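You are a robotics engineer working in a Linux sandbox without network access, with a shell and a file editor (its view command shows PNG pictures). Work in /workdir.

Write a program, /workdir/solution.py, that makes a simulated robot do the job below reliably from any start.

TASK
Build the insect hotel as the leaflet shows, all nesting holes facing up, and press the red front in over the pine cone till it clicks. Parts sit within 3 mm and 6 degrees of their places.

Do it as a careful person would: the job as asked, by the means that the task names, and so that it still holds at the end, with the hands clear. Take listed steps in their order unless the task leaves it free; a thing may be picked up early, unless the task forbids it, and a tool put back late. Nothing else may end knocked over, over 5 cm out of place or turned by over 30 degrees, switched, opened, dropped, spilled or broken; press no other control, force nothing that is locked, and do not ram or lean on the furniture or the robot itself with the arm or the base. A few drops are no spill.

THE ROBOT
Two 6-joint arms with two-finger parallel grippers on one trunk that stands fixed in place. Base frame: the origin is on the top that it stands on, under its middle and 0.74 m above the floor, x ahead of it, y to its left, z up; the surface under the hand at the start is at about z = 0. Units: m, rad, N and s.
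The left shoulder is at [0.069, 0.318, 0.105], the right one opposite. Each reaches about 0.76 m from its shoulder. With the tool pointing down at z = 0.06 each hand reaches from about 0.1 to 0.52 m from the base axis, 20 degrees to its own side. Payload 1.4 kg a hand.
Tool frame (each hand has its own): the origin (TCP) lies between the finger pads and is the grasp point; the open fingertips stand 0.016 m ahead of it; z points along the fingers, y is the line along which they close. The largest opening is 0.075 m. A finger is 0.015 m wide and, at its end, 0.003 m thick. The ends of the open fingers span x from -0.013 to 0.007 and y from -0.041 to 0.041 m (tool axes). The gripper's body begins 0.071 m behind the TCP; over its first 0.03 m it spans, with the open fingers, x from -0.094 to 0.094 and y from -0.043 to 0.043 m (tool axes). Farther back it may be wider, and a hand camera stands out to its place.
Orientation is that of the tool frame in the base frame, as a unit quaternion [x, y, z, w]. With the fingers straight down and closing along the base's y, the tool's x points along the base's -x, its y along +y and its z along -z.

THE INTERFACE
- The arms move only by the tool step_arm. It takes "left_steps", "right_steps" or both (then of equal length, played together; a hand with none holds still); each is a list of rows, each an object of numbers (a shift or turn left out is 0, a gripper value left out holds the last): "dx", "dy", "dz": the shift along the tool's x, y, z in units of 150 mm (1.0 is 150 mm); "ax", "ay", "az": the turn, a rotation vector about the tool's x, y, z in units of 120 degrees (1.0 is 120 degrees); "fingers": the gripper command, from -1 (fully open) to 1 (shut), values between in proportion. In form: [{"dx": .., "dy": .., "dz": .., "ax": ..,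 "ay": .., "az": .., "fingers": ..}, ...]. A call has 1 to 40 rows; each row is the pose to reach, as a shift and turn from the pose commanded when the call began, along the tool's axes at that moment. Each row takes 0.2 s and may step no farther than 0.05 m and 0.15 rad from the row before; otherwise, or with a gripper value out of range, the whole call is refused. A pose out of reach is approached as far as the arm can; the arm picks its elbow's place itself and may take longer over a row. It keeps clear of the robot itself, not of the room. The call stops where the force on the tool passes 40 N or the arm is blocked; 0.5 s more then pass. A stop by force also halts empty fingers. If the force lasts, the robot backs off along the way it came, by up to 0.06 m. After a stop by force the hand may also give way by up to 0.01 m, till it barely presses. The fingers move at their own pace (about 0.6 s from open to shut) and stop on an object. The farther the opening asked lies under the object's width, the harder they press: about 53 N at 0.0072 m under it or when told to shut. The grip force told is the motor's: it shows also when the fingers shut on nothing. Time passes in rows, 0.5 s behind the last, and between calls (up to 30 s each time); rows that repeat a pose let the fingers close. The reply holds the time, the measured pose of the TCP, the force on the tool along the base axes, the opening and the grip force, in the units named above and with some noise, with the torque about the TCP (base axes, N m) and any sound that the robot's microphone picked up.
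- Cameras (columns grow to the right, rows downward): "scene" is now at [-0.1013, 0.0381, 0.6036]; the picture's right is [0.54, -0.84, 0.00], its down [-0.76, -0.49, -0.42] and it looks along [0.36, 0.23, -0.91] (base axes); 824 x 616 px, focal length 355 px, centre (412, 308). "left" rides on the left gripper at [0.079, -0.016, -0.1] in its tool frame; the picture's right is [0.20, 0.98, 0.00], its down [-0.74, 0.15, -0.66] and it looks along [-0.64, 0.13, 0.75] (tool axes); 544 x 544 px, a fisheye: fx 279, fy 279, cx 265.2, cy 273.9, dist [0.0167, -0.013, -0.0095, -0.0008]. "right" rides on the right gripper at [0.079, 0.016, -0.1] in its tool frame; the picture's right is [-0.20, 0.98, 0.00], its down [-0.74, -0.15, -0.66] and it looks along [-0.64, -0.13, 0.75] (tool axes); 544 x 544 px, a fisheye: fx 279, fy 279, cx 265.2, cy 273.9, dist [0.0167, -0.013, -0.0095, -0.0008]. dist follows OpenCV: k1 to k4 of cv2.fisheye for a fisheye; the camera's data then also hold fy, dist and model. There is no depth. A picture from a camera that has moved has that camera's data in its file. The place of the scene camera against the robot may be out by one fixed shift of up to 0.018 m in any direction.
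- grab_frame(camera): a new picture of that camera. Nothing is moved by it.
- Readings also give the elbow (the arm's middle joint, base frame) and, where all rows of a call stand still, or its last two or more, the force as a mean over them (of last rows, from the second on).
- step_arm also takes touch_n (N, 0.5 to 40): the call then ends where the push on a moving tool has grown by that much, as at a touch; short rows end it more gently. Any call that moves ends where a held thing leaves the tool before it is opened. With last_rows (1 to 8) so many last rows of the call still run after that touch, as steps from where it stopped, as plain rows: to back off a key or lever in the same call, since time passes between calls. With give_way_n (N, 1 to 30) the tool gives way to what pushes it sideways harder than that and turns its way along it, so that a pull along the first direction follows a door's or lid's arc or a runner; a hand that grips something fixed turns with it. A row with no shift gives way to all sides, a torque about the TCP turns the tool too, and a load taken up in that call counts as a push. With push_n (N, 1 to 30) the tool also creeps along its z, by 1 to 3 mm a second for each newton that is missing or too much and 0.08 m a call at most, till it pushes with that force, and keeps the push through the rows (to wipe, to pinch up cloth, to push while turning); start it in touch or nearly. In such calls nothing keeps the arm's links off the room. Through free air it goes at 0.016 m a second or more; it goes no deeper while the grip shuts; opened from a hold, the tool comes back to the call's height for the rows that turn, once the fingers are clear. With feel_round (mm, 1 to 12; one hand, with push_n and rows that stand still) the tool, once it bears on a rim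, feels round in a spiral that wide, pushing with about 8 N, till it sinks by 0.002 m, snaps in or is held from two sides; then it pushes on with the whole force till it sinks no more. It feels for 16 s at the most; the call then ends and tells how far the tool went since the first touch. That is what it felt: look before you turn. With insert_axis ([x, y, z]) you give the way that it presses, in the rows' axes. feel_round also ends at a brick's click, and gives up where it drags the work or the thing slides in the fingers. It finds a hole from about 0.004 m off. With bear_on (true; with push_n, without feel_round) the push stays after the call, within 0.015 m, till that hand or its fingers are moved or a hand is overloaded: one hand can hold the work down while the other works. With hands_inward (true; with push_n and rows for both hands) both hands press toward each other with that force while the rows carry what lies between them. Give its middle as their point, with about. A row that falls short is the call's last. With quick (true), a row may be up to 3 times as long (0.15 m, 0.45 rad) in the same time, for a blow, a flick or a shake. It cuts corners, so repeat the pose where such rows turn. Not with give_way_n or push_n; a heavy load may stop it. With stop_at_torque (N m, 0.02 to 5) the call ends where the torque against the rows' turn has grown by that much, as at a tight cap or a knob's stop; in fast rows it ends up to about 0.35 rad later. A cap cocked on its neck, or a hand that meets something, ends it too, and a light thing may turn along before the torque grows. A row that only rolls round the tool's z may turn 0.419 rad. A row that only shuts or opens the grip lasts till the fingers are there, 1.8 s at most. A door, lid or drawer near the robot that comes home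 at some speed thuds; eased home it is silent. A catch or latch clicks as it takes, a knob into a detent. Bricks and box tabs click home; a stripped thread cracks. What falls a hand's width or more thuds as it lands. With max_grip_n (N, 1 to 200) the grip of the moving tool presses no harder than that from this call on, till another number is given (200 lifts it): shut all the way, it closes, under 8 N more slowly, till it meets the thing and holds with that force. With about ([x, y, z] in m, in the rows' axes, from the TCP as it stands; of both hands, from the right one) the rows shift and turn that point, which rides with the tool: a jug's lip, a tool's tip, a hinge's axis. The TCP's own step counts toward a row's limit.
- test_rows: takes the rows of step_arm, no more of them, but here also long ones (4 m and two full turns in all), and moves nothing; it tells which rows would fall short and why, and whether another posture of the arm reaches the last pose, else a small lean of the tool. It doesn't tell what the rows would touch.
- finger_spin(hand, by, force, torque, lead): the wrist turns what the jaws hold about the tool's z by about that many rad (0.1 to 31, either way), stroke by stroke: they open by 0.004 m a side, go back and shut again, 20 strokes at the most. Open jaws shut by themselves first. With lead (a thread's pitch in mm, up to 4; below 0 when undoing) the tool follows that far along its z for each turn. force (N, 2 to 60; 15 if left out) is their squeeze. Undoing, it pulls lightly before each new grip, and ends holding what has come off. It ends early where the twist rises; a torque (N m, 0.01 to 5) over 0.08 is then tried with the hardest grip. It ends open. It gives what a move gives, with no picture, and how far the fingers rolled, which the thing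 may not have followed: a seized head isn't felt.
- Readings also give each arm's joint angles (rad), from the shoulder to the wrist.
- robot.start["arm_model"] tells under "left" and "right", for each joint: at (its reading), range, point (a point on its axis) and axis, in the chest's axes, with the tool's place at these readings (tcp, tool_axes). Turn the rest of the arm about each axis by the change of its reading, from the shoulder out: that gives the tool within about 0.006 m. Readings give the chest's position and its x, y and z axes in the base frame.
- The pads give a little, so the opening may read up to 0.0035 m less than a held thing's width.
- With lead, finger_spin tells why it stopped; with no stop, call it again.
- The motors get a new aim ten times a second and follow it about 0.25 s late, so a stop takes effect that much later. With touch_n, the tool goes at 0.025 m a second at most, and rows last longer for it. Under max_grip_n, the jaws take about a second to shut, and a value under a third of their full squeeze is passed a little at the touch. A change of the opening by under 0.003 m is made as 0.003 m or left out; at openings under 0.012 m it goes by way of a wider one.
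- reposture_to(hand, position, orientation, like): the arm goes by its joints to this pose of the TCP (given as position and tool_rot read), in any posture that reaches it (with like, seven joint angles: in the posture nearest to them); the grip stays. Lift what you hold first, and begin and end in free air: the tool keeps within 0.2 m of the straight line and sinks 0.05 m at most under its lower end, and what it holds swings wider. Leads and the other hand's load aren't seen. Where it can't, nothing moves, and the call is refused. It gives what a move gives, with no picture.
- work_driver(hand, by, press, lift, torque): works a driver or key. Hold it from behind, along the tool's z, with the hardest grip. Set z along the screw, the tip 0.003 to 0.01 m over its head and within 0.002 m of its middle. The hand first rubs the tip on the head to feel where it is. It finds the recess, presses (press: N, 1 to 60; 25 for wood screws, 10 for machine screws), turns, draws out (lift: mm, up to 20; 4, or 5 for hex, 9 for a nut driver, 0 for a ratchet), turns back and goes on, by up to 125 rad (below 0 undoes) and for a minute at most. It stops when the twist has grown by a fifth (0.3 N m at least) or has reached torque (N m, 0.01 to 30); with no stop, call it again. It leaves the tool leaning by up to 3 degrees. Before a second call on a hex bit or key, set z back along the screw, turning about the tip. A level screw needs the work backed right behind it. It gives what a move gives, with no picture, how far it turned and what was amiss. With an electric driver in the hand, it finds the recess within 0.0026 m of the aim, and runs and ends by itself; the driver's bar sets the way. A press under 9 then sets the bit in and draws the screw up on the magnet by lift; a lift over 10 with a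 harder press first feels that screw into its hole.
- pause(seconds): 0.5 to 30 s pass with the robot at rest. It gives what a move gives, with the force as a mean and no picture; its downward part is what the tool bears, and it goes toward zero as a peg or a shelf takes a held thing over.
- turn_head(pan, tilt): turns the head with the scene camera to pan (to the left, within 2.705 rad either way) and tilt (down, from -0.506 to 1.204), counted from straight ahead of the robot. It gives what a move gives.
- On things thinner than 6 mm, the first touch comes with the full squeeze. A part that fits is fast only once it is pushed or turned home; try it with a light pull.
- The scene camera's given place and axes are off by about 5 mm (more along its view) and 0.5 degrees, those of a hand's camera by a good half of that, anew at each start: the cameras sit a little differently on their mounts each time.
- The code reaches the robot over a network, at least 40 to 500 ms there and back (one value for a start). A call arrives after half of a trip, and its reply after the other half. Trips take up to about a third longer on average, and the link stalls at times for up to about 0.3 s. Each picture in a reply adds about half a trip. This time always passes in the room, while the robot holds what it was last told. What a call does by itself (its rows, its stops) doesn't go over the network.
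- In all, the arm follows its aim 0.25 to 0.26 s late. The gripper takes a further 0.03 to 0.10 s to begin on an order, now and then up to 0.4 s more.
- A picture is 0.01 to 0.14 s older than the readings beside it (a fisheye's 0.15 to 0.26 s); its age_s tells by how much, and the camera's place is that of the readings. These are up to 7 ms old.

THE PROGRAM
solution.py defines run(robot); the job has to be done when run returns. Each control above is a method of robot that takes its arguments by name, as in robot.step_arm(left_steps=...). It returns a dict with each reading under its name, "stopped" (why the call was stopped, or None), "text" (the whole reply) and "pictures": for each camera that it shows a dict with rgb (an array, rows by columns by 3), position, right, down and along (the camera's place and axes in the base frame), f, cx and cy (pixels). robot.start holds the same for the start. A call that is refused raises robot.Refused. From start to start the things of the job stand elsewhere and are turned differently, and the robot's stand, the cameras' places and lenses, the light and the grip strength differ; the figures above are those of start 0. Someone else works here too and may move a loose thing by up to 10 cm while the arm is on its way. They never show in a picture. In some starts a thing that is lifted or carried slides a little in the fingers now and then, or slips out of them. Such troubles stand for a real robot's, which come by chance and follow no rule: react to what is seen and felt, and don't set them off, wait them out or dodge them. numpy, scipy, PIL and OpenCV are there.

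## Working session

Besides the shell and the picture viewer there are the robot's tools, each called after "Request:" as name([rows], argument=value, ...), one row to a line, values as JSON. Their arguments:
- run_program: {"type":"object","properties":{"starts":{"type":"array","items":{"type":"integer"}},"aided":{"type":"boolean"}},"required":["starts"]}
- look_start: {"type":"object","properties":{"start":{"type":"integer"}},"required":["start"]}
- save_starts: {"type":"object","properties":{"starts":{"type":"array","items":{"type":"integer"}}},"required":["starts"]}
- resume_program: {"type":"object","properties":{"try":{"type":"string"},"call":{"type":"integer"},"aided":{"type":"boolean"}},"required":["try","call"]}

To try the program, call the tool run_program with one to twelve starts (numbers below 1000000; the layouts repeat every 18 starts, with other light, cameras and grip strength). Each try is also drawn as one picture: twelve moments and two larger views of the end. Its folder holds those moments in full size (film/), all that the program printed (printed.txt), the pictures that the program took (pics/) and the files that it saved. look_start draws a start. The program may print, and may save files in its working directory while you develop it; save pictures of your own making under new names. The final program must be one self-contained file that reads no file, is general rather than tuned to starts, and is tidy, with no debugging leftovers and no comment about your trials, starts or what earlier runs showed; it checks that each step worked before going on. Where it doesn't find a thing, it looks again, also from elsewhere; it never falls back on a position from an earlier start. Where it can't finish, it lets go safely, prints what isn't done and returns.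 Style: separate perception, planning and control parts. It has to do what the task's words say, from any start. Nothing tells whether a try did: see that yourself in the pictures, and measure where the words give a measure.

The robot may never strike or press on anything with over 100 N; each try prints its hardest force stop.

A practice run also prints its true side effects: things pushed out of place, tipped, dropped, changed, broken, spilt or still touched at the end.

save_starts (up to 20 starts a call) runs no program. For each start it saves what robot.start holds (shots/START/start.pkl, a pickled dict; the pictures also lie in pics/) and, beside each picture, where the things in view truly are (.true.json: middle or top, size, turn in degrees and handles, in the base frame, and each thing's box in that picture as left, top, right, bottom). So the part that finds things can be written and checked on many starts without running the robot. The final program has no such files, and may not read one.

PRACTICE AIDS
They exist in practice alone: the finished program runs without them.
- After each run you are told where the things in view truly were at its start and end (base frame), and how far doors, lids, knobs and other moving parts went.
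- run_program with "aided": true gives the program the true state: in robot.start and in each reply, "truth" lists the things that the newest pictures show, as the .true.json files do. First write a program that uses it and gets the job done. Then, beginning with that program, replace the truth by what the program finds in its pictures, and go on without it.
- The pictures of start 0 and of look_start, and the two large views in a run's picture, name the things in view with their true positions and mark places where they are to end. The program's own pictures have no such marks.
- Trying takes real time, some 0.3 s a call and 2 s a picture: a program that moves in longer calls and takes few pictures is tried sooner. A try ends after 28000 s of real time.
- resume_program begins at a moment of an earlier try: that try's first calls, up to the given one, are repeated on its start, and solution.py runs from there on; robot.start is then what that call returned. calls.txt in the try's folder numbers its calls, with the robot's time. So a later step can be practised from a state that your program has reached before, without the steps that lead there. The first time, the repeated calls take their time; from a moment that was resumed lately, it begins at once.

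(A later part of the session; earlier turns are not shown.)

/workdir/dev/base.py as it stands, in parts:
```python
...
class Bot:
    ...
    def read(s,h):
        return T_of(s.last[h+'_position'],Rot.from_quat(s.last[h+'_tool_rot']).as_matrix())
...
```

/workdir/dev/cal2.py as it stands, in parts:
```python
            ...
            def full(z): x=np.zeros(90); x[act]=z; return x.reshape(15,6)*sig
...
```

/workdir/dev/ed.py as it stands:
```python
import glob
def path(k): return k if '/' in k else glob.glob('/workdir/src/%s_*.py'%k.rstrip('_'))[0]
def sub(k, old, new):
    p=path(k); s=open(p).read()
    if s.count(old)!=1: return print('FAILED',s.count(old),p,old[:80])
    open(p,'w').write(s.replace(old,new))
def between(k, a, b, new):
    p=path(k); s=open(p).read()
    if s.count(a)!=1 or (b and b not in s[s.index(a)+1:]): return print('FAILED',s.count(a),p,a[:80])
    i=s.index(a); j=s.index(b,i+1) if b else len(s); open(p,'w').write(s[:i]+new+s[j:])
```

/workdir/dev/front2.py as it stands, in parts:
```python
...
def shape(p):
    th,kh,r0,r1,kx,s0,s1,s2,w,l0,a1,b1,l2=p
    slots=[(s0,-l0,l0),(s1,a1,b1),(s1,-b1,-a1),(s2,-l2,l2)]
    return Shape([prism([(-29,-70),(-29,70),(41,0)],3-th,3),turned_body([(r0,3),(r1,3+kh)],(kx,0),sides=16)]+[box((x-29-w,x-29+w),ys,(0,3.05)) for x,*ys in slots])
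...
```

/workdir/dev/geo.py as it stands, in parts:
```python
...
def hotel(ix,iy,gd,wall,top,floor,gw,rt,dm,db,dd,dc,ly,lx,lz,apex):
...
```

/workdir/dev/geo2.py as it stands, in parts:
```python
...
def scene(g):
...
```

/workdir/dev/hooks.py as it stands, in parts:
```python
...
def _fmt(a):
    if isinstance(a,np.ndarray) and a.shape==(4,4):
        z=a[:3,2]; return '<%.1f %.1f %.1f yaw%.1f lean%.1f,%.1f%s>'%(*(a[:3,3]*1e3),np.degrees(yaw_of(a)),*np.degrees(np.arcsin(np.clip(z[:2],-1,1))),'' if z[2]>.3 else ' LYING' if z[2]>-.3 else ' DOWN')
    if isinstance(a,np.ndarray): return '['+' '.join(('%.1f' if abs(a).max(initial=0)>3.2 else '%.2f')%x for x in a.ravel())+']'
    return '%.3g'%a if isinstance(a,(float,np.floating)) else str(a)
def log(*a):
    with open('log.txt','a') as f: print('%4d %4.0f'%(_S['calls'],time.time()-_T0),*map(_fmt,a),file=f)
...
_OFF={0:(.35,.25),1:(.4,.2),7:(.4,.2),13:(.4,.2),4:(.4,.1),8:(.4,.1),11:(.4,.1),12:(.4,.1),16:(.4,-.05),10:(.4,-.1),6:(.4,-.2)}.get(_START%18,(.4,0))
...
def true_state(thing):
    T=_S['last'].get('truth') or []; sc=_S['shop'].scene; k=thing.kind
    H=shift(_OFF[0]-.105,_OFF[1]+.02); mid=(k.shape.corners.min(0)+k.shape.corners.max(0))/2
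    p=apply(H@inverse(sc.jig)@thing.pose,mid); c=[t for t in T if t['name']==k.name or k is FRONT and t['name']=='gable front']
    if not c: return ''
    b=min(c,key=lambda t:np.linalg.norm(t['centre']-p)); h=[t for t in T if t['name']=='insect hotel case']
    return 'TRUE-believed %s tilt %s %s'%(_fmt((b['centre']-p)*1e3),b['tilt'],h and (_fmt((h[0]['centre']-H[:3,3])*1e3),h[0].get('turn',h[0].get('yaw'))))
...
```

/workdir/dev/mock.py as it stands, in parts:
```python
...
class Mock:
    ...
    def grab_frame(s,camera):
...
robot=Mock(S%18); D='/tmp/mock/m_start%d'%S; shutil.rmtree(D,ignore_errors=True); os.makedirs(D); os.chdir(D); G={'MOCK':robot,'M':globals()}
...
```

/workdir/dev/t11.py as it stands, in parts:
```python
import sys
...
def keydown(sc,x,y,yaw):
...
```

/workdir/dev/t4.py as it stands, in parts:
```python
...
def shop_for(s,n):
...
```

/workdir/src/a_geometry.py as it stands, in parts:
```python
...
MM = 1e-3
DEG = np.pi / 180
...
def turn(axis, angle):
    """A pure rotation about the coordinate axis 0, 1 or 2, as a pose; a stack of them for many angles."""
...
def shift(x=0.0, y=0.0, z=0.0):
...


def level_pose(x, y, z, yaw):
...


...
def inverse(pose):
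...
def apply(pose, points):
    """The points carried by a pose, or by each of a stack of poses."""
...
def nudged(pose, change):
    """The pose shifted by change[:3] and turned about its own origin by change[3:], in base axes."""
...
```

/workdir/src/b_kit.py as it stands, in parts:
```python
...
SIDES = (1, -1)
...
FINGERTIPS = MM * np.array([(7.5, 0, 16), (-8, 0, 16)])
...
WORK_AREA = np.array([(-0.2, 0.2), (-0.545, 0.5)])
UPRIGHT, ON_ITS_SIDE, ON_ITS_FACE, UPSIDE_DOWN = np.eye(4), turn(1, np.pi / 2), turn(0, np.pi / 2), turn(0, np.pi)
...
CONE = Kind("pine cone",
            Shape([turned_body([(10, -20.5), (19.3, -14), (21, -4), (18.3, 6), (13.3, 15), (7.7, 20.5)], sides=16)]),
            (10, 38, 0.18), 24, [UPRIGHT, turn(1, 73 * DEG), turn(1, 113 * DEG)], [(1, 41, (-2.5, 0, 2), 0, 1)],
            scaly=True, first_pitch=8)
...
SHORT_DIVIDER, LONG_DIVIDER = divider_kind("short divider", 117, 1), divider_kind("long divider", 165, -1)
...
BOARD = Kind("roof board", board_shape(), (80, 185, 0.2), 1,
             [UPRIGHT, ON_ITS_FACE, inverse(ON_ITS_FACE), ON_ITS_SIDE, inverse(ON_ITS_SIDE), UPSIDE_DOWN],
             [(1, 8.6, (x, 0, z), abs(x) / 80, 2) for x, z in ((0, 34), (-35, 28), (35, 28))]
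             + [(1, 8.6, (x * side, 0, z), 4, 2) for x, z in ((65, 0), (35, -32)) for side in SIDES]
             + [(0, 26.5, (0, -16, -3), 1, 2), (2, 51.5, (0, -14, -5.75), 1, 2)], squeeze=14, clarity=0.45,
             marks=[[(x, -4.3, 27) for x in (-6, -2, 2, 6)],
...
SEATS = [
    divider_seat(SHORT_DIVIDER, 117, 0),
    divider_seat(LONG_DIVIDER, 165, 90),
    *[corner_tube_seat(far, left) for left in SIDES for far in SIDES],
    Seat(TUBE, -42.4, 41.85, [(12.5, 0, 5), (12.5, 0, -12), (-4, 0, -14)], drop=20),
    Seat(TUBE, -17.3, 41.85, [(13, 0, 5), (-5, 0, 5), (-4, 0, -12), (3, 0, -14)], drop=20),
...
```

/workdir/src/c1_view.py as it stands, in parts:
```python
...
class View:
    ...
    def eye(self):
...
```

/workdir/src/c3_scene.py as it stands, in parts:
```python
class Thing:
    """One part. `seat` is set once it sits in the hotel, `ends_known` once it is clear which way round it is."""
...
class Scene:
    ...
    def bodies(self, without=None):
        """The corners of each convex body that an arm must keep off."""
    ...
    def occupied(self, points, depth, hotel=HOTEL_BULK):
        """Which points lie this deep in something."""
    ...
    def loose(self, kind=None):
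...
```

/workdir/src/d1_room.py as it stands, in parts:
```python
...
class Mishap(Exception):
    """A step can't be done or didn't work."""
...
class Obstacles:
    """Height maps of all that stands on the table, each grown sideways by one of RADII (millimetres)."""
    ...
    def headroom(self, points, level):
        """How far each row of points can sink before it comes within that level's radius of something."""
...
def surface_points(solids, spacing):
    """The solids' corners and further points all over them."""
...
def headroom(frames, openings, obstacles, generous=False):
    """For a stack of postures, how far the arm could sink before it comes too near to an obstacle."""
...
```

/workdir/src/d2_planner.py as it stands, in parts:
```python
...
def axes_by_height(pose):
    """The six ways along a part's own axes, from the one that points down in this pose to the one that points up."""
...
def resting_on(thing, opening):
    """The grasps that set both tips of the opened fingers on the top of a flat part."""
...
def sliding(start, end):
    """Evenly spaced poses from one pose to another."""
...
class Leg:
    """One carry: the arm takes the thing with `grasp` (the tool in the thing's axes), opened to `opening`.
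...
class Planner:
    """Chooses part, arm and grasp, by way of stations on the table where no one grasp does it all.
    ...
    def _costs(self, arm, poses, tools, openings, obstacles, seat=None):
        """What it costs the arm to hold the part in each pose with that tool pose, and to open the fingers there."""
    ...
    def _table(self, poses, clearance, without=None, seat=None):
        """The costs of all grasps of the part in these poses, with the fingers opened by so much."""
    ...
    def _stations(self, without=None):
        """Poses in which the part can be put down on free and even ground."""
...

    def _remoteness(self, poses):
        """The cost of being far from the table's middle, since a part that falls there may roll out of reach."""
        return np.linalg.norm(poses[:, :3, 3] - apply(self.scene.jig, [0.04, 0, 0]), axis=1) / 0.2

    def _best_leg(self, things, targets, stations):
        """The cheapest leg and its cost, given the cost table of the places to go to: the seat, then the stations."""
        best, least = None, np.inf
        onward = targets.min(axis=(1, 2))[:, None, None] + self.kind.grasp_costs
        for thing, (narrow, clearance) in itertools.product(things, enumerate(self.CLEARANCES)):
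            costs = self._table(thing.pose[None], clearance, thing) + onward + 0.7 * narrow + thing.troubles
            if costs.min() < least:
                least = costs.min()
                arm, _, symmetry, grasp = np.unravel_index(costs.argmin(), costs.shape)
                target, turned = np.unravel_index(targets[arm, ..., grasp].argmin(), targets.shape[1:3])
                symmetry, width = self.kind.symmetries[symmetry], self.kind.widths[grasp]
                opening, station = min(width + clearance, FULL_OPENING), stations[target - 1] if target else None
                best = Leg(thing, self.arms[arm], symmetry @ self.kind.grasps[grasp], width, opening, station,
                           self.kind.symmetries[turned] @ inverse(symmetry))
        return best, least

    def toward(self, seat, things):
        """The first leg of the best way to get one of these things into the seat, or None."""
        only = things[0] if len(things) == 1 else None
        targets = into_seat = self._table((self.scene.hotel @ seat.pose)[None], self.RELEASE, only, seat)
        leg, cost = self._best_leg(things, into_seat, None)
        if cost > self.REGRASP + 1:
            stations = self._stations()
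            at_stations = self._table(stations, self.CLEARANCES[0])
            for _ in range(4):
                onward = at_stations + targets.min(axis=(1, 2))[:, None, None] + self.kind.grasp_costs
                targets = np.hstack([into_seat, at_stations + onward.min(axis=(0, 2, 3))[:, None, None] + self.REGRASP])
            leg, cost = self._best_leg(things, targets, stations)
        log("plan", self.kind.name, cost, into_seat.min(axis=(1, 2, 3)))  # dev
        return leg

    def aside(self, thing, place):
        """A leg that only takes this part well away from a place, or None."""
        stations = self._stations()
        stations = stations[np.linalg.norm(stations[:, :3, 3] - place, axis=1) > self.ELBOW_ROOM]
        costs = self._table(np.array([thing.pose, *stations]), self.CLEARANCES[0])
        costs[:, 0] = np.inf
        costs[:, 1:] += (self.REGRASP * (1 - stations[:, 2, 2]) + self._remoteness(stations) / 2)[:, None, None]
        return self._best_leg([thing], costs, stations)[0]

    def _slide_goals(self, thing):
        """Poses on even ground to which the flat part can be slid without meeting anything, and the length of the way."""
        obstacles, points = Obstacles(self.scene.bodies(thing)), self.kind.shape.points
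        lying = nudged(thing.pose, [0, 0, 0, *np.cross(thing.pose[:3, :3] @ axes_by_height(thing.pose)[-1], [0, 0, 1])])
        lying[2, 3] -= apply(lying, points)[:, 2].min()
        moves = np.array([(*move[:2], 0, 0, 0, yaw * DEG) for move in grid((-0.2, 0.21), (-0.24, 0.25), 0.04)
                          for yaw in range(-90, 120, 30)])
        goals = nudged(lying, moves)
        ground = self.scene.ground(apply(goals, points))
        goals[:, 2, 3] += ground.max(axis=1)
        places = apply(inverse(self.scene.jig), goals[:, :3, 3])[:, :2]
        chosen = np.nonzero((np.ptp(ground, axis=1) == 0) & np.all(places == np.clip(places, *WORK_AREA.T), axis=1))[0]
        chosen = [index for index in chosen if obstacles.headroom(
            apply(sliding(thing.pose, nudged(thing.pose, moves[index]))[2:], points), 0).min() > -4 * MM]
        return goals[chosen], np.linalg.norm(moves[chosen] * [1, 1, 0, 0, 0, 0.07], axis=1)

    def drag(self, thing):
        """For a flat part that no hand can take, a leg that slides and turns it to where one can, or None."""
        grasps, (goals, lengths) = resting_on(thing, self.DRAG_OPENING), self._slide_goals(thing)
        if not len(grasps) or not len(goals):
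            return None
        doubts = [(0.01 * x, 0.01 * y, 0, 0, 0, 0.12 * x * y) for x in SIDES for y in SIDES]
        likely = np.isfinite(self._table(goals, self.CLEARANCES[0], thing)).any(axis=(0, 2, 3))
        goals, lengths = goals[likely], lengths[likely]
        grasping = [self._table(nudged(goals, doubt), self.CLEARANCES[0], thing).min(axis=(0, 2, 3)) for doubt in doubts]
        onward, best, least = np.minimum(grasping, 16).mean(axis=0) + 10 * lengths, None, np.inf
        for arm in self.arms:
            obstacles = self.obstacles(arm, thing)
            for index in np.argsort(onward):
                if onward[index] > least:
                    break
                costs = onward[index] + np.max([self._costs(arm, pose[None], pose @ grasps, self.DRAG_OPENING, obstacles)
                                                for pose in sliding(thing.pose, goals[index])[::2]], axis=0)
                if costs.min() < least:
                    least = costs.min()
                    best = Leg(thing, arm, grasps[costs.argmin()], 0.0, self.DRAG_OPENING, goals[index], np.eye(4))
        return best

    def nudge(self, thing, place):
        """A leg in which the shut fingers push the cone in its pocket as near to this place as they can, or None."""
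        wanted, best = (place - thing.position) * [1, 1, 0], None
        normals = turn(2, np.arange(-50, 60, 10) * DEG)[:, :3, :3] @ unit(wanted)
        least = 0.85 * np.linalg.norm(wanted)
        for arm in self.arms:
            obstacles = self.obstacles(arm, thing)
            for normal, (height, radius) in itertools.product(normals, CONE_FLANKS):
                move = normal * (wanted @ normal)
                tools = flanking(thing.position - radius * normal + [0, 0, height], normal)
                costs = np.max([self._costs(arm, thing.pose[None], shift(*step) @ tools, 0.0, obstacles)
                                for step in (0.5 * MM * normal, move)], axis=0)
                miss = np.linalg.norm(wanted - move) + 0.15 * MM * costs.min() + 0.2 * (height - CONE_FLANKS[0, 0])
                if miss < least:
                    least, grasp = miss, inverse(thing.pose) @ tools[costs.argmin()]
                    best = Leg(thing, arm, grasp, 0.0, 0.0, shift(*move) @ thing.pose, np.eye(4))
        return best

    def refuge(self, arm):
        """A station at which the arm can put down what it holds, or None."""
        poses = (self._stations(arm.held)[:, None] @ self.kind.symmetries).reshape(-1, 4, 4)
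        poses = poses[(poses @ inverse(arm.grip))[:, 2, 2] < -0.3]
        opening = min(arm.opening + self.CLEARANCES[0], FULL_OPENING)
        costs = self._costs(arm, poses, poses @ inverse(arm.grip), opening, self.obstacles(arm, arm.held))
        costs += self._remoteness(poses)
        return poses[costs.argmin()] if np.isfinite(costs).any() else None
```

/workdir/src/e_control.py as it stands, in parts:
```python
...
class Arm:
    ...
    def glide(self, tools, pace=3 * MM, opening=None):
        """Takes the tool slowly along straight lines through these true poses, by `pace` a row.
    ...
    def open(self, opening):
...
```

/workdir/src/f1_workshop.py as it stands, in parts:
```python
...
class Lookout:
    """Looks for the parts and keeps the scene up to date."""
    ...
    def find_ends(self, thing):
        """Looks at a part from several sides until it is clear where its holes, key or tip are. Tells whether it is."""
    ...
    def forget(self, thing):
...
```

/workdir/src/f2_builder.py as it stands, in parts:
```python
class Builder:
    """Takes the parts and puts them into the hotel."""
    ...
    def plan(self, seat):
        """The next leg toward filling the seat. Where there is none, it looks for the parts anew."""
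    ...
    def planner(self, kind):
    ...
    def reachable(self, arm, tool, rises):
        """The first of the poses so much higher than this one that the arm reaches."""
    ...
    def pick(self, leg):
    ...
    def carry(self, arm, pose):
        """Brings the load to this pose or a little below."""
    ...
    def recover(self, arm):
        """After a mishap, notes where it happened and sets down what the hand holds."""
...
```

```bash
cd /workdir && cat > /tmp/e.py <<'E'
exec(open('/workdir/dev/ed.py').read())
between('d2','    def _slide_goals(self, thing):','    def nudge(','''    def _slide_goals(self, thing):
        """Poses on even ground to which the flat part can be slid past all else, and the lengths of the ways."""
        obstacles, points, up = Obstacles(self.scene.bodies(thing)), self.kind.shape.points, axes_by_height(thing.pose)[-1]
        lying = nudged(thing.pose, [0, 0, 0, *np.cross(thing.pose[:3, :3] @ up, [0, 0, 1])])
        lying[2, 3] -= apply(lying, points)[:, 2].min()
        moves = np.random.default_rng(0).normal(0, (0.07, 0.09, 0, 0, 0, 1.0), (2000, 6))
        goals = nudged(lying, moves)
        ground = self.scene.ground(apply(goals, points))
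        goals[:, 2, 3] += ground.max(axis=1)
        places = apply(inverse(self.scene.jig), goals[:, :3, 3])[:, :2]
        is_free = (np.ptp(ground, axis=1) == 0) & (obstacles.headroom(apply(goals, points), 0) > -4 * MM)
        is_free &= np.all(places == np.clip(places, *WORK_AREA.T), axis=1)
        core = 0.85 * points + 0.15 * np.outer(points @ up, up)
        chosen = [index for index in np.nonzero(is_free)[0] if obstacles.headroom(
            apply(sliding(thing.pose, nudged(thing.pose, moves[index]))[2:], core), 0).min() > -4 * MM][:300]
        return goals[chosen], np.linalg.norm(moves[chosen] * [1, 1, 0, 0, 0, 0.07], axis=1)

    def drag(self, thing):
        """For a flat part that no hand can take, a leg that slides and turns it to where one can, or None."""
        grasps, (goals, lengths) = resting_on(thing, self.DRAG_OPENING), self._slide_goals(thing)
        if not len(grasps) or not len(goals):
            return None

        def grasping(doubt):
            return self._table(nudged(goals, doubt), self.CLEARANCES[0], thing).min(axis=(0, 2, 3))

        likely = np.isfinite(grasping(np.zeros(6)))
        goals, lengths, best, least = goals[likely], lengths[likely], None, np.inf
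        doubts = [(0.01 * x, 0.01 * y, 0, 0, 0, 0.12 * x * y) for x in SIDES for y in SIDES]
        onward = np.minimum([grasping(doubt) for doubt in doubts], 16).mean(axis=0) + 10 * lengths
        for arm in self.arms:
            obstacles = self.obstacles(arm, thing)
            for index in np.argsort(onward):
                if onward[index] > least:
                    break
                costs = np.max([self._costs(arm, pose[None], pose @ grasps, self.DRAG_OPENING, obstacles)
                                for pose in sliding(thing.pose, goals[index])[::2]], axis=0) + onward[index]
                if costs.min() < least:
                    least = costs.min()
                    best = Leg(thing, arm, grasps[costs.argmin()], 0.0, self.DRAG_OPENING, goals[index], np.eye(4))
        return best

''')
between('d2','    def _remoteness(self, poses):','    def _best_leg(','''    def _risk(self, poses):
        """The cost of being far from the table's middle or near the trunk, where a part may fall out of reach."""
        remoteness = np.linalg.norm(poses[:, :3, 3] - apply(self.scene.jig, [0.04, 0, 0]), axis=1)
        return remoteness / 0.2 + 2 * np.clip((0.27 - poses[:, 0, 3]) / 0.1, 0, 1)

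''')
sub('d2','at_stations = self._table(stations, self.CLEARANCES[0])','at_stations = self._table(stations, self.CLEARANCES[0]) + 0.15 * self._risk(stations)[:, None, None]')
sub('d2','self._remoteness(stations) / 2','self._risk(stations) / 2')
sub('d2','costs += self._remoteness(poses)','costs += self._risk(poses)')
E
python /tmp/e.py; cat dev/plan.py; (timeout 500 python dev/t16.py 0 5 > /tmp/a.txt 2>&1 &  timeout 500 python dev/t16.py 1 1 6 > /tmp/b.txt 2>&1; wait); cat /tmp/a.txt /tmp/b.txt
```

```text
exec(open('/workdir/dev/lib.py').read())
def pitch(l): return int(round(np.degrees(np.arccos(-(l.thing.pose@l.grasp)[2,2]))))
def why(shop,th):
    k=th.kind; P=Planner(shop.scene,shop.arms,shop.obstacles,k)
    print('   ',k.name,_fmt(th.pose),np.isfinite(P._table(th.pose[None],.008,th)).sum())
    tools=(th.pose@k.symmetries[:,None]@k.grasps).reshape(-1,4,4); W=np.tile(k.widths,len(k.symmetries))
    ok=(tools[:,2,2]<-.3)&(abs(tools[:,2,1])<.55); tools=tools[ok]; W=W[ok]
    for arm in shop.arms:
        q=arm.model.angles(tools); m=arm.kinematics.margin(q); q2=arm.model.angles(hovering(tools,apply(th.pose,k.shape.corners))); m2=arm.kinematics.margin(q2)
        ob=shop.obstacles(arm,th); F=arm.model.frames(np.nan_to_num(q)); h=headroom(F,np.minimum(W+.008,.075),ob); hb=ob.headroom(apply(tools,BODY_PROBES),2)
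        sco=np.minimum(np.minimum(m,m2)-.04,h*10)
        for i in np.argsort(-sco)[:1]:
            if sco[i]>-.4: print('      ',arm.hand,'q',q[i],'m %.2f %.2f h %.1f body %.1f'%(m[i],m2[i],h[i]*1e3,hb[i]*1e3),_fmt(tools[i]))
for s in map(int,sys.argv[1:]):
    shop=fake_shop(s); sc=shop.scene; t=time.process_time(); out=[]
    for seat in SEATS:
        o=seat.kind.name.split()[-1][:3]+':'
        for n in range(6):
            B=Builder(shop,None); leg=B.planner(seat.kind).toward(seat,sc.loose(seat.kind)) or B.make_room(sc.loose(seat.kind))
            if leg is None: o+='NONE'; th=sc.loose(seat.kind)[0]; why(shop,th); break
            th=leg.thing; o+=('' if th.kind is seat.kind else 'ASIDE-'+th.kind.name[-4:])+leg.arm.hand[0].upper()+str(pitch(leg))+('w' if leg.width>.06 else '')+(lambda e:'!%.2f'%e if e<.02 else '')(leeway(leg.arm,leg.arm.model.angles(th.pose@leg.grasp)))
            if leg.station is None: o+='/%d'%round(np.degrees(np.arccos(-leg.grasp[2,2]))) if th.pose[2,2]<.9 else ''; break
            th.pose=leg.station@leg.symmetry; o+='>' if th.pose[2,2]>.5 else '_'
        th.pose=sc.hotel@seat.pose; th.seat=seat; out.append(o)
    print(s,'%ds'%(time.process_time()-t),' '.join(out),flush=True)
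17 <120.0 60.0 11.3 yaw45.0 lean45.0,-45.0 LYING> drag left by [-20.  25. -70.] p25 (2s) -> left scoop 16s
17 <120.0 60.0 11.3 yaw-45.0 lean-45.0,-45.0 LYING> drag left by [-18.  52.  33.] p14 (2s) -> left scoop 16s
17 <120.0 60.0 11.3 yaw135.0 lean45.0,45.0 LYING> drag left by [-18.  52.  33.] p14 (2s) -> left scoop 17s
17 <120.0 60.0 11.3 yaw-135.0 lean-45.0,45.0 LYING> -> left scoop 7s
5 <96.4 313.3 11.3 yaw-31.4 lean-31.4,-58.6 LYING> NONE (1s) 7s
5 <158.5 363.2 23.3 yaw-165.1 lean-14.9,75.1 LYING> drag left by [ 9. 70. 60.] p35 (3s) -> left scoop 17s
5 <138.5 170.6 16.3 yaw-127.0 lean-53.0,37.0 LYING> drag left by [-42. -52. -72.] p4 (2s) drag left by [ 1.  3. -1.] p4 (2s) drag left by [ 27. -57.  60.] p4 (2s) 26s
5 <122.8 332.6 11.3 yaw-76.6 lean-76.6,-13.4 LYING> NONE (1s) 9s
5 <183.4 376.5 23.3 yaw21.1 lean21.1,-68.9 LYING> drag left by [-23.  72.  66.] p4 (2s) -> left scoop 17s
1 <100.7 253.5 11.3 yaw-166.3 lean-13.7,76.3 LYING> NONE (1s) 8s
1 <105.4 28.6 11.3 yaw165.4 lean14.6,75.4 LYING> drag left by [ 35.  70. -60.] p25 (2s) -> right scoop 16s
1 <114.3 141.3 11.3 yaw-53.1 lean-53.1,-36.9 LYING> drag left by [   6.  -54. -115.] p4 (2s) -> right scoop 16s
1 <147.7 319.6 16.3 yaw-114.0 lean-66.0,24.0 LYING> drag left by [ -36.  268. -110.] p25 (1s) -> left scoop 15s
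1 <164.6 -418.4 11.3 yaw-52.1 lean-52.1,-37.9 LYING> drag right by [29. 94. 20.] p4 (3s) -> right scoop 17s
6 <370.8 335.6 11.3 yaw101.5 lean78.5,11.5 LYING> drag left by [  3. -18.  14.] p4 (3s) -> left scoop 16s
6 <99.6 173.5 11.3 yaw-29.1 lean-29.1,-60.9 LYING> drag left by [  16. -100.   63.] p25 (2s) -> right scoop 16s
6 <92.3 -237.5 11.3 yaw151.6 lean28.4,61.6 LYING> NONE (1s) 8s
6 <131.3 133.2 16.3 yaw137.0 lean43.0,47.0 LYING> drag left by [-10. -26. -29.] p4 (2s) drag left by [34. 36. -7.] p14 (2s) -> right scoop 25s
6 <202.2 282.8 16.3 yaw90.5 lean89.5,0.5 LYING> drag left by [ 55.  29. -52.] p4 (3s) -> left scoop 17s
```

```bash
cd /workdir && cat > dev/x14.py <<'E'

PICK={s:([15] if s%2==0 else [18]) for s in range(1000)}
def PROBE(b,arm,thing):
    shop=b.shop; p,t=np.full(3,np.nan),None
    for cam in (arm.hand,):
        T=[t for t in shop.robot.grab_frame(camera=cam).get('truth') or [] if t['name']=='pine cone']
        if T: p,t=np.array(T[0]['centre'])-[_OFF[0]-.105,_OFF[1]+.02,0],T[0]['tilt']; break
    sc=shop.scene; return 'true %s tilt %s'%(_fmt((apply(inverse(sc.hotel)@sc.jig,p)-[.096,0,.041])*1e3),t)
Lookout.misplaced_parts=lambda self:[]
if 'mock' in os.getcwd(): cone_axis=lambda *a:(0,0,1)
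_nu=Builder.nudge
def _nudge(self,leg):
    h=inverse(self.scene.hotel); th=leg.thing
    log('NUDGE',leg.arm.hand,'from',(apply(h,th.position)-[.096,0,.041])[:2]*1e3,'to',(apply(h,leg.station[:3,3])-[.096,0,.041])[:2]*1e3,'h',apply(leg.grasp,FINGERTIPS.mean(0))[2]*1e3,'pitch',np.degrees(np.arccos(-(th.pose@leg.grasp)[2,2])))
    _nu(self,leg)
Builder.nudge=_nudge
_cc=Builder.check_cone
def _check(self,thing):
    _cc(self,thing); rng=np.random.default_rng(_START)
    for i in range(int(os.environ.get('NN',4))):
        if thing.pose[2,2]<.9: break
        a=rng.normal(0,.7) if i%2==0 else rng.uniform(0,2*np.pi)
        place=(self.scene.hotel@thing.seat.pose)[:3,3]+rng.uniform(3.5,5.5)*MM*np.array([np.cos(a),np.sin(a),0])
        leg=self.planner(CONE).nudge(thing,place); log('DISPLACE',leg is not None)
        if leg:
            with contextlib.suppress(Mishap): self.nudge(leg)
            _cc(self,thing)
Builder.check_cone=_check
_dr=Builder.drag
def _drag(self,leg):
    th=leg.thing; p0=th.pose
    _dr(self,leg)
    self.shop.robot.grab_frame(camera=leg.arm.hand); log('DRAG from',p0,'to',leg.station,'believed',th.pose,true_state(th))
Builder.drag=_drag
_build=Builder.build
def _b(self):
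    rng=np.random.default_rng(_START); n=0
    for i in range(8 if _START%2 else 0):
        if n>2: break
        leg=self.plan(SEATS[18]); th=leg.thing; PL=self.planner(BOARD)
        try:
            if n:
                n+=1; th=[t for t in self.scene.loose(BOARD) if abs(t.pose[2,2])<.5]
                if not th: break
                th=th[0]
                if not th.ends_known: self.lookout.find_ends(th)
                _sg=Planner._slide_goals
                Planner._slide_goals=lambda s,t:(lambda g,l:(g[l>.07],l[l>.07]))(*_sg(s,t))
                leg=PL.drag(th); Planner._slide_goals=_sg; log('FORCED drag',leg is not None)
                if leg: self.drag(leg)
                continue
            st=PL._stations(); st=st[(st[:,2,2]>.9)&(st[:,0,3]<.27)&(abs(st[:,1,3]-_OFF[1])<.42)]
            costs=PL._table(np.array([th.pose,*st]),PL.CLEARANCES[0]); costs[:,0]=np.inf
            costs=costs+rng.uniform(0,1.0,(2,len(st)+1,1,1))+rng.uniform(0,1.0,costs.shape[-1])
            leg=PL._best_leg([th],costs,st)[0]
            self.pick(leg); arm=leg.arm
            pose=leg.station@leg.symmetry; self.carry(arm,shift(z=25*MM)@pose)
            foot=pose@shift(z=-.0395); arm.glide([shift(z=3*MM)@foot@turn(0,22*DEG)@shift(z=.0395)@inverse(arm.grip)]); arm.held=None; arm.open(.075); log('TOPPLED',pose); n=1
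            arm.glide([self.reachable(arm,arm.tool,np.linspace(.06,0,7))],5*MM); th.pose=pose; self.lookout.forget(th)
            for o in self.scene.loose(BOARD): o.troubles=20
        except Mishap as m:
            log('MISHAP',m); self.recover(leg.arm)
    _build(self)
Builder.build=_b
E
cat dev/mock.py | head -70; (NN=1 timeout 550 python dev/mock.py 302 dev/x14.py > /tmp/a.txt 2>&1 ; tail -3 /tmp/a.txt; tail -25 /tmp/mock/m_start302/log.txt | cut -c1-200)
```

```text
"""mock.py START [extra.py]: runs the dev build against a kinematic stand-in with a crude renderer."""
import sys,os,pickle,glob,shutil
S=int(sys.argv[1]); EXTRA=[os.path.abspath(a) for a in sys.argv[2:]]
exec(open('/workdir/dev/lib.py').read())
COL={'bamboo tube':(170,150,70),'drilled block':(165,120,75),'nesting brick':(190,110,80),'reed bundle':(150,130,70),'pine cone':(80,55,35),'short divider':(200,170,120),'long divider':(200,170,120),'red front':(150,35,30),'roof board':(40,95,50)}
WOOD=(200,170,115)
class Mock:
    class Refused(Exception): pass
    def __init__(s,n):
        shop=fake_shop(n); s.sc=shop.scene; s.start=shop.robot.start; s.K={a.hand:a.kinematics for a in shop.arms}; s.mount={a.hand:a.model.mount for a in shop.arms}
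        s.T={a.hand:a.reading for a in shop.arms}; s.w={h:.075 for h in HANDS}; s.held={h:None for h in HANDS}; s.C=dict(s.T); s.rays={}; s.n=0; s.hook=None
    def reply(s,**k):
        r={'stopped':None,'text':''}
        for h in HANDS: r.update({h+'_position':s.T[h][:3,3].tolist(),h+'_tool_rot':Rotation.from_matrix(s.T[h][:3,:3]).as_quat().tolist(),h+'_width':s.w[h],h+'_wrist_force':[0,0,0],h+'_joint angles':[0]*7})
        return {**r,**k}
    def reposture_to(s,**k): return s.reply()
    def turn_head(s,**k): return s.reply()
    def pause(s,**k): return s.reply()
    def release(s,h):
        th=s.held[h][0]; s.held[h]=None; sc=s.sc; loc=inverse(sc.hotel)@th.pose
        if HOTEL_BULK.distance(np.append(loc[:2,3],.03))<.012: th.pose[2,3]=[x for x in SEATS if x.kind is th.kind][0].pose[2,3]; th.seat=1
        else: th.pose[2,3]+=sc.ground(th.position)-apply(th.pose,th.kind.shape.corners)[:,2].min()
    def step_arm(s,**k):
        s.n+=1; extra={}
        for h in HANDS:
            rows=k.get(h+'_steps') or []; T0=s.C[h]; assert len(rows)<=40
            for r in rows:
                T=T0@nudged(np.eye(4),[r[a]*f for a,f in zip(('dx','dy','dz','ax','ay','az'),[.15]*3+[120*DEG]*3)]); d,a=gap(T,s.C[h])
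                if d>.0501 or a>.1501: raise s.Refused('row too long %s %s'%(d,a))
                s.C[h]=T
                if s.held[h]:
                    K=s.K[h]; q=K.angles(T); T=K.tool(q-K.torques(q,(T@s.held[h][1])[:3,3],[0,0,s.held[h][0].kind.weight])/Arm.STIFFNESS)
                q=s.K[h].angles(T); T=s.K[h].tool(np.clip(s.K[h].angles(s.T[h]),q-Arm.FRICTION,q+Arm.FRICTION))
                if s.held[h]:
                    th=s.held[h][0]; P=T@s.held[h][1]
                    if th.kind is FRONT and P[2,3]<.066 and abs(th.pose[1,3]-s.sc.hotel[1,3])<.03:
                        T=s.T[h]
                        if P[2,3]<.04: extra['heard']='snap'
                    else: th.pose=P
                s.T[h]=T
                if 'fingers' in r:
                    w=(1-r['fingers'])*.0375
                    if s.held[h] and w>s.w[h]: s.release(h)
                    if not s.held[h]:
                        for th in s.sc.things:
                            ys=np.arange(-s.w[h]/2,s.w[h]/2,.0002); ins=ys[th.kind.shape.distance(apply(inverse(th.pose)@T,np.array([[[-.001,y,z] for z in(.008,.014)] for y in ys]).reshape(-1,2,3))).min(1)<0]
                            if len(ins) and np.ptp(ins)>w: w=np.ptp(ins); s.held[h]=(th,shift(y=-ins.mean())@inverse(T)@th.pose)
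                        s.w[h]=w
                pts=apply(T,np.vstack([BODY_PROBES]+[p+np.sign(p[:,1:2])*[0,s.w[h]/2-.01,0] for p in FINGER_PROBES]))
                for sh,p in s.sc.shapes(s.held[h] and s.held[h][0]):
                    if np.linalg.norm(p[:3,3]-T[:3,3])<.3 and not (s.held[h] and s.held[h][0].kind is FRONT):
                        dd=sh.distance(apply(inverse(p),pts)).min()
                        if dd<-.0015: G['log']('HIT',h,p,dd*1e3)
            if rows and s.hook: s.hook(s,h)
        return s.reply(**extra)
    def grab_frame(s,camera):
        pic=dict(s.start['pictures'][camera]); sc=s.sc
        if camera!='scene': P=s.T[camera]@s.mount[camera]; pic.update(position=P[:3,3],right=P[:3,0],down=P[:3,1],along=P[:3,2])
        v=View(pic); H,W=v.rgb.shape[:2]
        if camera not in s.rays:
            u=(np.dstack(np.meshgrid(np.arange(W),np.arange(H)))-v.centre)/v.focal
            if v.fisheye is None: s.rays[camera]=np.dstack([u,np.ones((H,W))]).astype(np.float32)
            else:
                r=np.linalg.norm(u,axis=2).clip(1e-9); a=np.linspace(0,1.4,500); a=np.interp(r,a*np.polyval([*v.fisheye[::-1],1],a*a),a); s.rays[camera]=np.dstack([u*(np.sin(a)/r)[...,None],np.cos(a)]).astype(np.float32)
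        R=s.rays[camera]; img=np.full((H,W,3),180,np.float32); Z=np.full((H,W),9,np.float32)
        items=[(x,sc.jig,(60,62,68) if i==0 else WOOD,()) for i,x in enumerate(TRAY.solids)]+[(x,sc.hotel,WOOD,()) for x in HOTEL.solids]
        items+=[(x,th.pose,WOOD if i==1 and th.kind in(BOARD,FRONT) else (30,8,8) if i>1 and th.kind is FRONT else COL[th.kind.name],th.kind.shape.holes) for th in sc.things for i,x in enumerate(th.kind.shape.solids)]
        items+=[(x,s.T[h],(35,35,38),()) for h in HANDS for x in finger_solids(s.w[h],FINGER_LOOKS)]
        for so,P,c,holes in items:
            cs=apply(P,so.corners); cs=(cs[:,None]+cs[::1+len(cs)//12]).reshape(-1,3)/2; px=v.project(cs); (x0,y0),(x1,y1)=(px.min(0)-8).clip(0).astype(int),(px.max(0)+8).clip(0).astype(int)
mock 302 calls 570 cpu 177 bad [(0, 196), (1, 249), (2, 107), (3, 94), (4, 101), (5, 76), (6, 82), (7, 105), (8, 123), (9, 141), (10, 153), (11, 421), (12, 209), (13, 155), (14, 177), (15, 11), (16, 318), (17, 346), (18, 234)] mishaps 8 hits 4
 530  162 bearings left 0.968 122 [0.04 0.00 -0.10 -0.10 -0.06 0.16]
 530  162 ends pine cone <422.5 116.4 31.9 yaw-0.0 lean-0.1,0.0> 
 530  162 plan pine cone 0.986 [0.62 0.62]
 530  162 LEG pine cone left <422.5 116.4 31.9 yaw-0.0 lean-0.1,0.0> grasp <419.0 122.6 40.5 yaw120.0 lean13.6,-24.0 DOWN> to None
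 532  163 closely pine cone <423.7 116.5 31.9 yaw5.9 lean-0.1,-0.0> 0.546 1 27 58 [1.1 0.1 -0.0 0.1 0.1 103.7] 133
 535  163 at grasp [-0.01 -0.00 -0.00] 
 536  163 shut 40.8 41 [-0.38 0.27 -0.91 1.52 2.22 0.40]
 540  164 hotel 0.637 483 [0.14 0.30 0.20 -2.40 -0.89 -1.63] 136
 541  164 GAUGE -5.52 pinch [87.5 -0.0 41.6] [0, 0, 0]
 548  165 put down [-0.3 -0.3 -12.2 3.4 0.4 1.7]
 550  165   anew [-0.04 -0.08 0.02 -0.47 0.19 -0.10] 
 551  165 shut 38.4 41 [-0.14 -0.03 -0.55 0.09 1.55 -0.10]
 556  166 hotel 0.669 483 [0.09 0.29 0.25 -1.66 -0.50 -1.09] 138
 557  166 GAUGE -5.48 pinch [88.1 0.0 41.9] [0, 0, 0]
 559  166   stood [0.10 0.02 0.04 -0.10 -0.31 0.19] [88.2 0.0 40.5] [0, 0, 0]
 563  168 bearings left 0.941 102 [0.18 -0.47 -0.52 0.36 0.15 -0.09]
 563  168 hotel 0.82 328 [-0.12 0.47 0.31 0.24 0.08 -0.83] 139
 563  169 CONE 0.0692 0.867 [-9.0 -4.7]  139
 565  170 bearings left 0.956 147 [0.20 -0.44 -0.15 -0.02 0.33 0.36]
 565  170 hotel 0.771 376 [-0.08 0.54 0.19 0.87 -0.94 -0.61] 140
 565  171 CONE 0.0654 0.767 [-8.1 8.5]  140
 569  172 bearings right 0.963 89 [0.19 0.18 0.35 -0.33 -0.99 -0.16]
 569  172 hotel 0.82 322 [-0.36 -0.19 -0.15 -0.40 0.89 0.43] 141
 569  173 CONE 0.0746 0.833 [-6.9 1.0]  141
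 570  173 end cpu 177 MB 771
```

```bash
cd /workdir && sed -n 70,100p dev/mock.py; cat > /tmp/mk.py <<'E'

_cnt=[0]
def centre_cone(view,pose,others):
    _cnt[0]+=1; sc=_S['shop'].scene
    return shift(*([.004,-.001,0] if _cnt[0]%2 else [0,0,0]))@sc.hotel@SEATS[15].pose,.2
looks_scaly0=looks_scaly
_bi=Builder.__init__
def _init(self,*a):
    _bi(self,*a); self.regrips=30
    if _START%2:
        sc=self.shop.robot.r.sc; th=sc.loose(BOARD)[0]; th.pose=level_pose(.13,.10,.0113,45*DEG)@ON_ITS_FACE
        for t in self.scene.loose(BOARD): self.scene.things.remove(t)
        sc.things.remove(sc.loose(BOARD)[1]); t=Thing(BOARD,th.pose.copy()); t.ends_known=True; self.scene.things.append(t)
        leg=self.planner(BOARD).drag(t); self.drag(leg); raise Mishap('end')
Builder.__init__=_init
E
(NN=1 timeout 550 python dev/mock.py 302 dev/x14.py /tmp/mk.py > /tmp/a.txt 2>&1 & timeout 550 python dev/mock.py 305 dev/x14.py /tmp/mk.py > /tmp/b.txt 2>&1; wait); tail -3 /tmp/a.txt /tmp/b.txt; tail -22 /tmp/mock/m_start302/log.txt | cut -c1-160;  tail -12 /tmp/mock/m_start305/log.txt | cut -c1-200
```

```text
            cs=apply(P,so.corners); cs=(cs[:,None]+cs[::1+len(cs)//12]).reshape(-1,3)/2; px=v.project(cs); (x0,y0),(x1,y1)=(px.min(0)-8).clip(0).astype(int),(px.max(0)+8).clip(0).astype(int)
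            r=R[y0:y1,x0:x1]
            if not r.size: continue
            M=inverse(P)@v.pose; st=(so.planes[:,:3]@M[:3,3]+so.planes[:,3]).astype(np.float32); sl=r@(so.planes[:,:3]@M[:3,:3]).T.astype(np.float32)
            with np.errstate(all='ignore'): t=-st/sl
            te=np.where(sl<0,t,-1); f=te.argmax(2); te=te.max(2); hit=(te>0)&(te<np.where(sl>=0,t,9).min(2))&(te<Z[y0:y1,x0:x1])
            sh=(.62+.45*(so.planes[:,:3]@P[:3,:3].T@unit(np.array([-.4,.25,1]))))[f[hit]]; q=M[:3,3]+te[hit][:,None]*(r[hit]@M[:3,:3].T)
            for ho in holes: sh[(np.linalg.norm(q[:,:2]-ho[:2],axis=1)<ho[3])&(q[:,2]>ho[2]-2e-4)]=.15
            img[y0:y1,x0:x1][hit]=sh[:,None]*c; Z[y0:y1,x0:x1][hit]=te[hit]
        pic['rgb']=(cv2.GaussianBlur(img,(0,0),.7)+np.random.normal(0,2,img.shape)).clip(0,255).astype(np.uint8)
        return s.reply(pictures={camera:pic})
robot=Mock(S%18); D='/tmp/mock/m_start%d'%S; shutil.rmtree(D,ignore_errors=True); os.makedirs(D); os.chdir(D); G={'MOCK':robot,'M':globals()}
for f in sorted(glob.glob('/workdir/src/*.py'))+['/workdir/dev/hooks.py']+EXTRA: exec(compile(open(f).read(),f,'exec'),G)
if not os.environ.get('KEEP'): G['flush_views']=lambda keep=0:G['_S']['views'].clear()
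G['run'](robot); bad=[]
for i,seat in enumerate(SEATS):
    d=min(np.linalg.norm((robot.sc.hotel@seat.pose)[:3,3]-t.position)+.05*(1-t.pose[2,2]) for t in robot.sc.things if t.kind is seat.kind)
    if d>.003: bad.append((i,round(d*1e3)))
L=open('log.txt').read(); print('mock',S,'calls',G['_S']['calls'],'cpu %d'%time.process_time(),'bad',bad,'mishaps',L.count('MISHAP'),'hits',L.count('HIT'))
 145   89 HIT right <385.4 20.1 40.5 yaw75.1 lean0.3,0.2> -8.4
 145   89 HIT right <385.4 20.1 40.5 yaw75.1 lean0.3,0.2> -9.27
 145   89 HIT right <385.4 20.1 40.5 yaw75.1 lean0.3,0.2> -10
 145   89 HIT right <385.4 20.1 40.5 yaw75.1 lean0.3,0.2> -10.8
 145   89 HIT right <385.4 20.1 40.5 yaw75.1 lean0.3,0.2> -10.8
 146   89   nudged [-0.06 0.09 -0.08] [0, 0, 0] true [nan nan nan] tilt None
 147   89 HIT right <385.4 20.1 40.5 yaw75.1 lean0.3,0.2> -9.76
 147   89 HIT right <385.4 20.1 40.5 yaw75.1 lean0.3,0.2> -8.59
 147   89 HIT right <385.4 20.1 40.5 yaw75.1 lean0.3,0.2> -7.15
 147   89 HIT right <385.4 20.1 40.5 yaw75.1 lean0.3,0.2> -5.45
 147   89 HIT right <385.4 20.1 40.5 yaw75.1 lean0.3,0.2> -3.23
 151   91 bearings left 0.962 79 [0.17 -0.07 -0.11 0.11 0.62 0.74]
 151   91 hotel 0.818 333 [-0.10 0.28 0.24 0.13 -0.53 -0.58] 45
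 151   91 CONE 0.2 0.767 [4.0 -1.0]  45
 151   91 NUDGE left from [4.0 -1.0] to [0.00 -0.00] h 9 pitch 22.3
 153   92 hotel 0.722 820 [-0.01 0.11 0.14 0.51 -0.70 -0.02] 46
 156   92   beside [0.44 0.55 -0.02] [0, 0, 0] true [nan nan nan] tilt None
 158   92   nudged [0.38 0.43 -0.01] [0, 0, 0] true [nan nan nan] tilt None
 161   94 bearings left 0.961 78 [0.21 -0.11 -0.15 0.15 0.61 0.36]
 161   94 hotel 0.817 330 [-0.14 0.29 0.31 0.84 0.15 -0.39] 47
 161   94 CONE 0.2 0.8 [-0.00 0.00]  47
 163   94 end cpu 96 MB 368
  File "/workdir/dev/hooks.py", line 28, in run
    try: _run(_Rec(robot))
         ~~~~^^^^^^^^^^^^^
  File "/workdir/src/f2_builder.py", line 428, in run
    Builder(shop, lookout).build()
    ~~~~~~~^^^^^^^^^^^^^^^
  File "/tmp/mk.py", line 11, in _init
    sc=self.shop.robot.r.sc; th=sc.loose(BOARD)[0]; th.pose=level_pose(.13,.10,.0113,45*DEG)@ON_ITS_FACE
                                ~~~~~~~~~~~~~~~^^^
IndexError: list index out of range

  62   48 end cpu 51.1 MB 300tail: option used in invalid context -- 3
```

```bash
cd /workdir && sed -i "s/th=sc.loose(BOARD)\[0\]/BD=M['BOARD']; th=sc.loose(BD)[0]/; s/sc.things.remove(sc.loose(BOARD)\[1\])/sc.things.remove(sc.loose(BD)[1])/" /tmp/mk.py && timeout 550 python dev/mock.py 305 dev/x14.py /tmp/mk.py 2>&1 | tail -3; tail -14 /tmp/mock/m_start305/log.txt | cut -c1-200
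```

```text
    th=leg.thing; p0=th.pose
       ^^^^^^^^^
AttributeError: 'NoneType' object has no attribute 'thing'
    try: _run(_Rec(robot))
         ~~~~^^^^^^^^^^^^^
  File "/workdir/src/f2_builder.py", line 428, in run
    Builder(shop, lookout).build()
    ~~~~~~~^^^^^^^^^^^^^^^
  File "/tmp/mk.py", line 14, in _init
    leg=self.planner(BOARD).drag(t); self.drag(leg); raise Mishap('end')
                                     ~~~~~~~~~^^^^^
  File "/workdir/dev/x14.py", line 31, in _drag
    th=leg.thing; p0=th.pose
       ^^^^^^^^^
AttributeError: 'NoneType' object has no attribute 'thing'

  62   50 end cpu 52.8 MB 301
```

```bash
cd /workdir && cat > /tmp/d.py <<'E'
import sys
exec(open('/workdir/dev/t11.py').read())
shop=shop_for(17,18); sc=shop.scene
for x,y in ((.13,.10),(.11,.12),(.14,.05),(.14,-.03),(.13,-.12),(.14,.15),(.15,-.2)):
  o=''
  for a in range(0,360,45):
    th=Thing(BOARD,keydown(sc,x,y,a*DEG))
    if th.pose[2,3]>.026 or sc.occupied(apply(th.pose,BOARD.shape.points),0).sum()>3: o+=' ------'; continue
    sc.things.append(th)
    PL=Planner(sc,shop.arms,shop.obstacles,BOARD)
    if np.isfinite(PL._table(th.pose[None],18*MM,th)).any(): o+=' scoop '
    else:
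        leg=PL.drag(th); g=resting_on(th,PL.DRAG_OPENING)
        o+=' drag  ' if leg else ' N%d/%d'%(len(PL._slide_goals(th)[0]),sum(np.isfinite(PL._costs(arm,th.pose[None],th.pose@g,.03,shop.obstacles(arm,th))).sum() for arm in shop.arms))
    sc.things.remove(th)
  print(x,y,o,flush=True)
E
python /tmp/d.py; sed -i 's/level_pose(.13,.10,.0113,45\*DEG)/level_pose(.12,.06,.0113,-45*DEG)/' /tmp/mk.py;  timeout 550 python dev/mock.py 305 dev/x14.py /tmp/mk.py 2>&1 | tail -3; tail -14 /tmp/mock/m_start305/log.txt | cut -c1-200
```

```text
0.13 0.1  drag   drag   drag   drag   drag   drag   drag   drag  
0.11 0.12  drag   drag   drag   drag   drag   drag   drag   drag  
0.14 0.05  drag   ------ drag   ------ scoop  ------ drag   ------
0.14 -0.03  scoop  ------ drag   ------ scoop  ------ drag   ------
0.13 -0.12  drag   drag   drag   drag   drag   drag   drag   drag  
0.14 0.15  drag   drag   drag   drag   drag   drag   drag   drag  
0.15 -0.2  drag   drag   drag   drag   drag   drag   drag   drag  
    th=leg.thing; p0=th.pose
       ^^^^^^^^^
AttributeError: 'NoneType' object has no attribute 'thing'
    try: _run(_Rec(robot))
         ~~~~^^^^^^^^^^^^^
  File "/workdir/src/f2_builder.py", line 428, in run
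    Builder(shop, lookout).build()
    ~~~~~~~^^^^^^^^^^^^^^^
  File "/tmp/mk.py", line 14, in _init
    leg=self.planner(BOARD).drag(t); self.drag(leg); raise Mishap('end')
                                     ~~~~~~~~~^^^^^
  File "/workdir/dev/x14.py", line 31, in _drag
    th=leg.thing; p0=th.pose
       ^^^^^^^^^
AttributeError: 'NoneType' object has no attribute 'thing'

  62   45 end cpu 49.2 MB 297
```

```bash
cd /workdir && python - <<'E'
s=open('/tmp/mk.py').read()
s=s.replace("        leg=self.planner","        PL=self.planner(BOARD); g=resting_on(t,.03); goals,L=PL._slide_goals(t); print(len(g),len(goals),np.isfinite(PL._table(goals,.018,t)).any(axis=(0,2,3)).sum(),[np.isfinite(PL._costs(a,t.pose[None],t.pose@g,.03,self.shop.obstacles(a,t))).sum() for a in self.shop.arms],self.scene.robot[:3,3],self.scene.jig[:3,3],[a.model.errors[:3] for a in self.shop.arms])\n        leg=self.planner")
open('/tmp/mk.py','w').write(s)
E
timeout 550 python dev/mock.py 305 dev/x14.py /tmp/mk.py 2>&1 | head -3
```

```text
32 8 0 [np.int64(1), np.int64(3)] [-0.  0. -0.] [0.29 0.02 0.  ] [array([ 0., -0., -0.]), array([-0.,  0., -0.])]
Traceback (most recent call last):
  File "/workdir/dev/mock.py", line 84, in <module>
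```

```bash
cd /workdir && cat > /tmp/e.py <<'E'
exec(open('/workdir/dev/ed.py').read())
between('d2','    def _slide_goals(self, thing):','        goals = nudged(lying, moves)','''    def _slide_goals(self, thing):
        """Poses on even ground to which the flat part can be slid past all else, and the lengths of the ways."""
        obstacles, points = Obstacles(self.scene.bodies(thing)), surface_points(self.kind.shape.solids, 25 * MM)
        up, random = axes_by_height(thing.pose)[-1], np.random.default_rng(0)
        lying = nudged(thing.pose, [0, 0, 0, *np.cross(thing.pose[:3, :3] @ up, [0, 0, 1])])
        lying[2, 3] -= apply(lying, points)[:, 2].min()
        moves = random.normal(0, (0.06, 0.09, 0, 0, 0, 1.0), (20000, 6))
''')
E
python /tmp/e.py; python - <<'E'
exec(open('/workdir/dev/lib.py').read())
p=surface_points(BOARD.shape.solids,25*MM); print(len(p),len(BOARD.shape.points),p.min(0)*1e3,p.max(0)*1e3)
p=surface_points(LONG_DIVIDER.shape.solids,25*MM); print(len(p),p.min(0)*1e3,p.max(0)*1e3)
E
timeout 550 python dev/mock.py 305 dev/x14.py /tmp/mk.py 2>&1 | head -3;  tail -14 /tmp/mock/m_start305/log.txt | cut -c1-200
```

```text
35 372 [-72.5 -11.3 -39.5] [72.5   2.69 39.5 ]
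21 [-82.5  -4.7 -26. ] [82.5   2.35 26.  ]
32 2 0 [np.int64(1), np.int64(3)] [-0.  0. -0.] [0.29 0.02 0.  ] [array([ 0., -0., -0.]), array([-0.,  0., -0.])]
Traceback (most recent call last):
  File "/workdir/dev/mock.py", line 84, in <module>
    try: _run(_Rec(robot))
         ~~~~^^^^^^^^^^^^^
  File "/workdir/src/f2_builder.py", line 428, in run
    Builder(shop, lookout).build()
    ~~~~~~~^^^^^^^^^^^^^^^
  File "/tmp/mk.py", line 15, in _init
    leg=self.planner(BOARD).drag(t); self.drag(leg); raise Mishap('end')
                                     ~~~~~~~~~^^^^^
  File "/workdir/dev/x14.py", line 31, in _drag
    th=leg.thing; p0=th.pose
       ^^^^^^^^^
AttributeError: 'NoneType' object has no attribute 'thing'

  62   46 end cpu 50 MB 303
```

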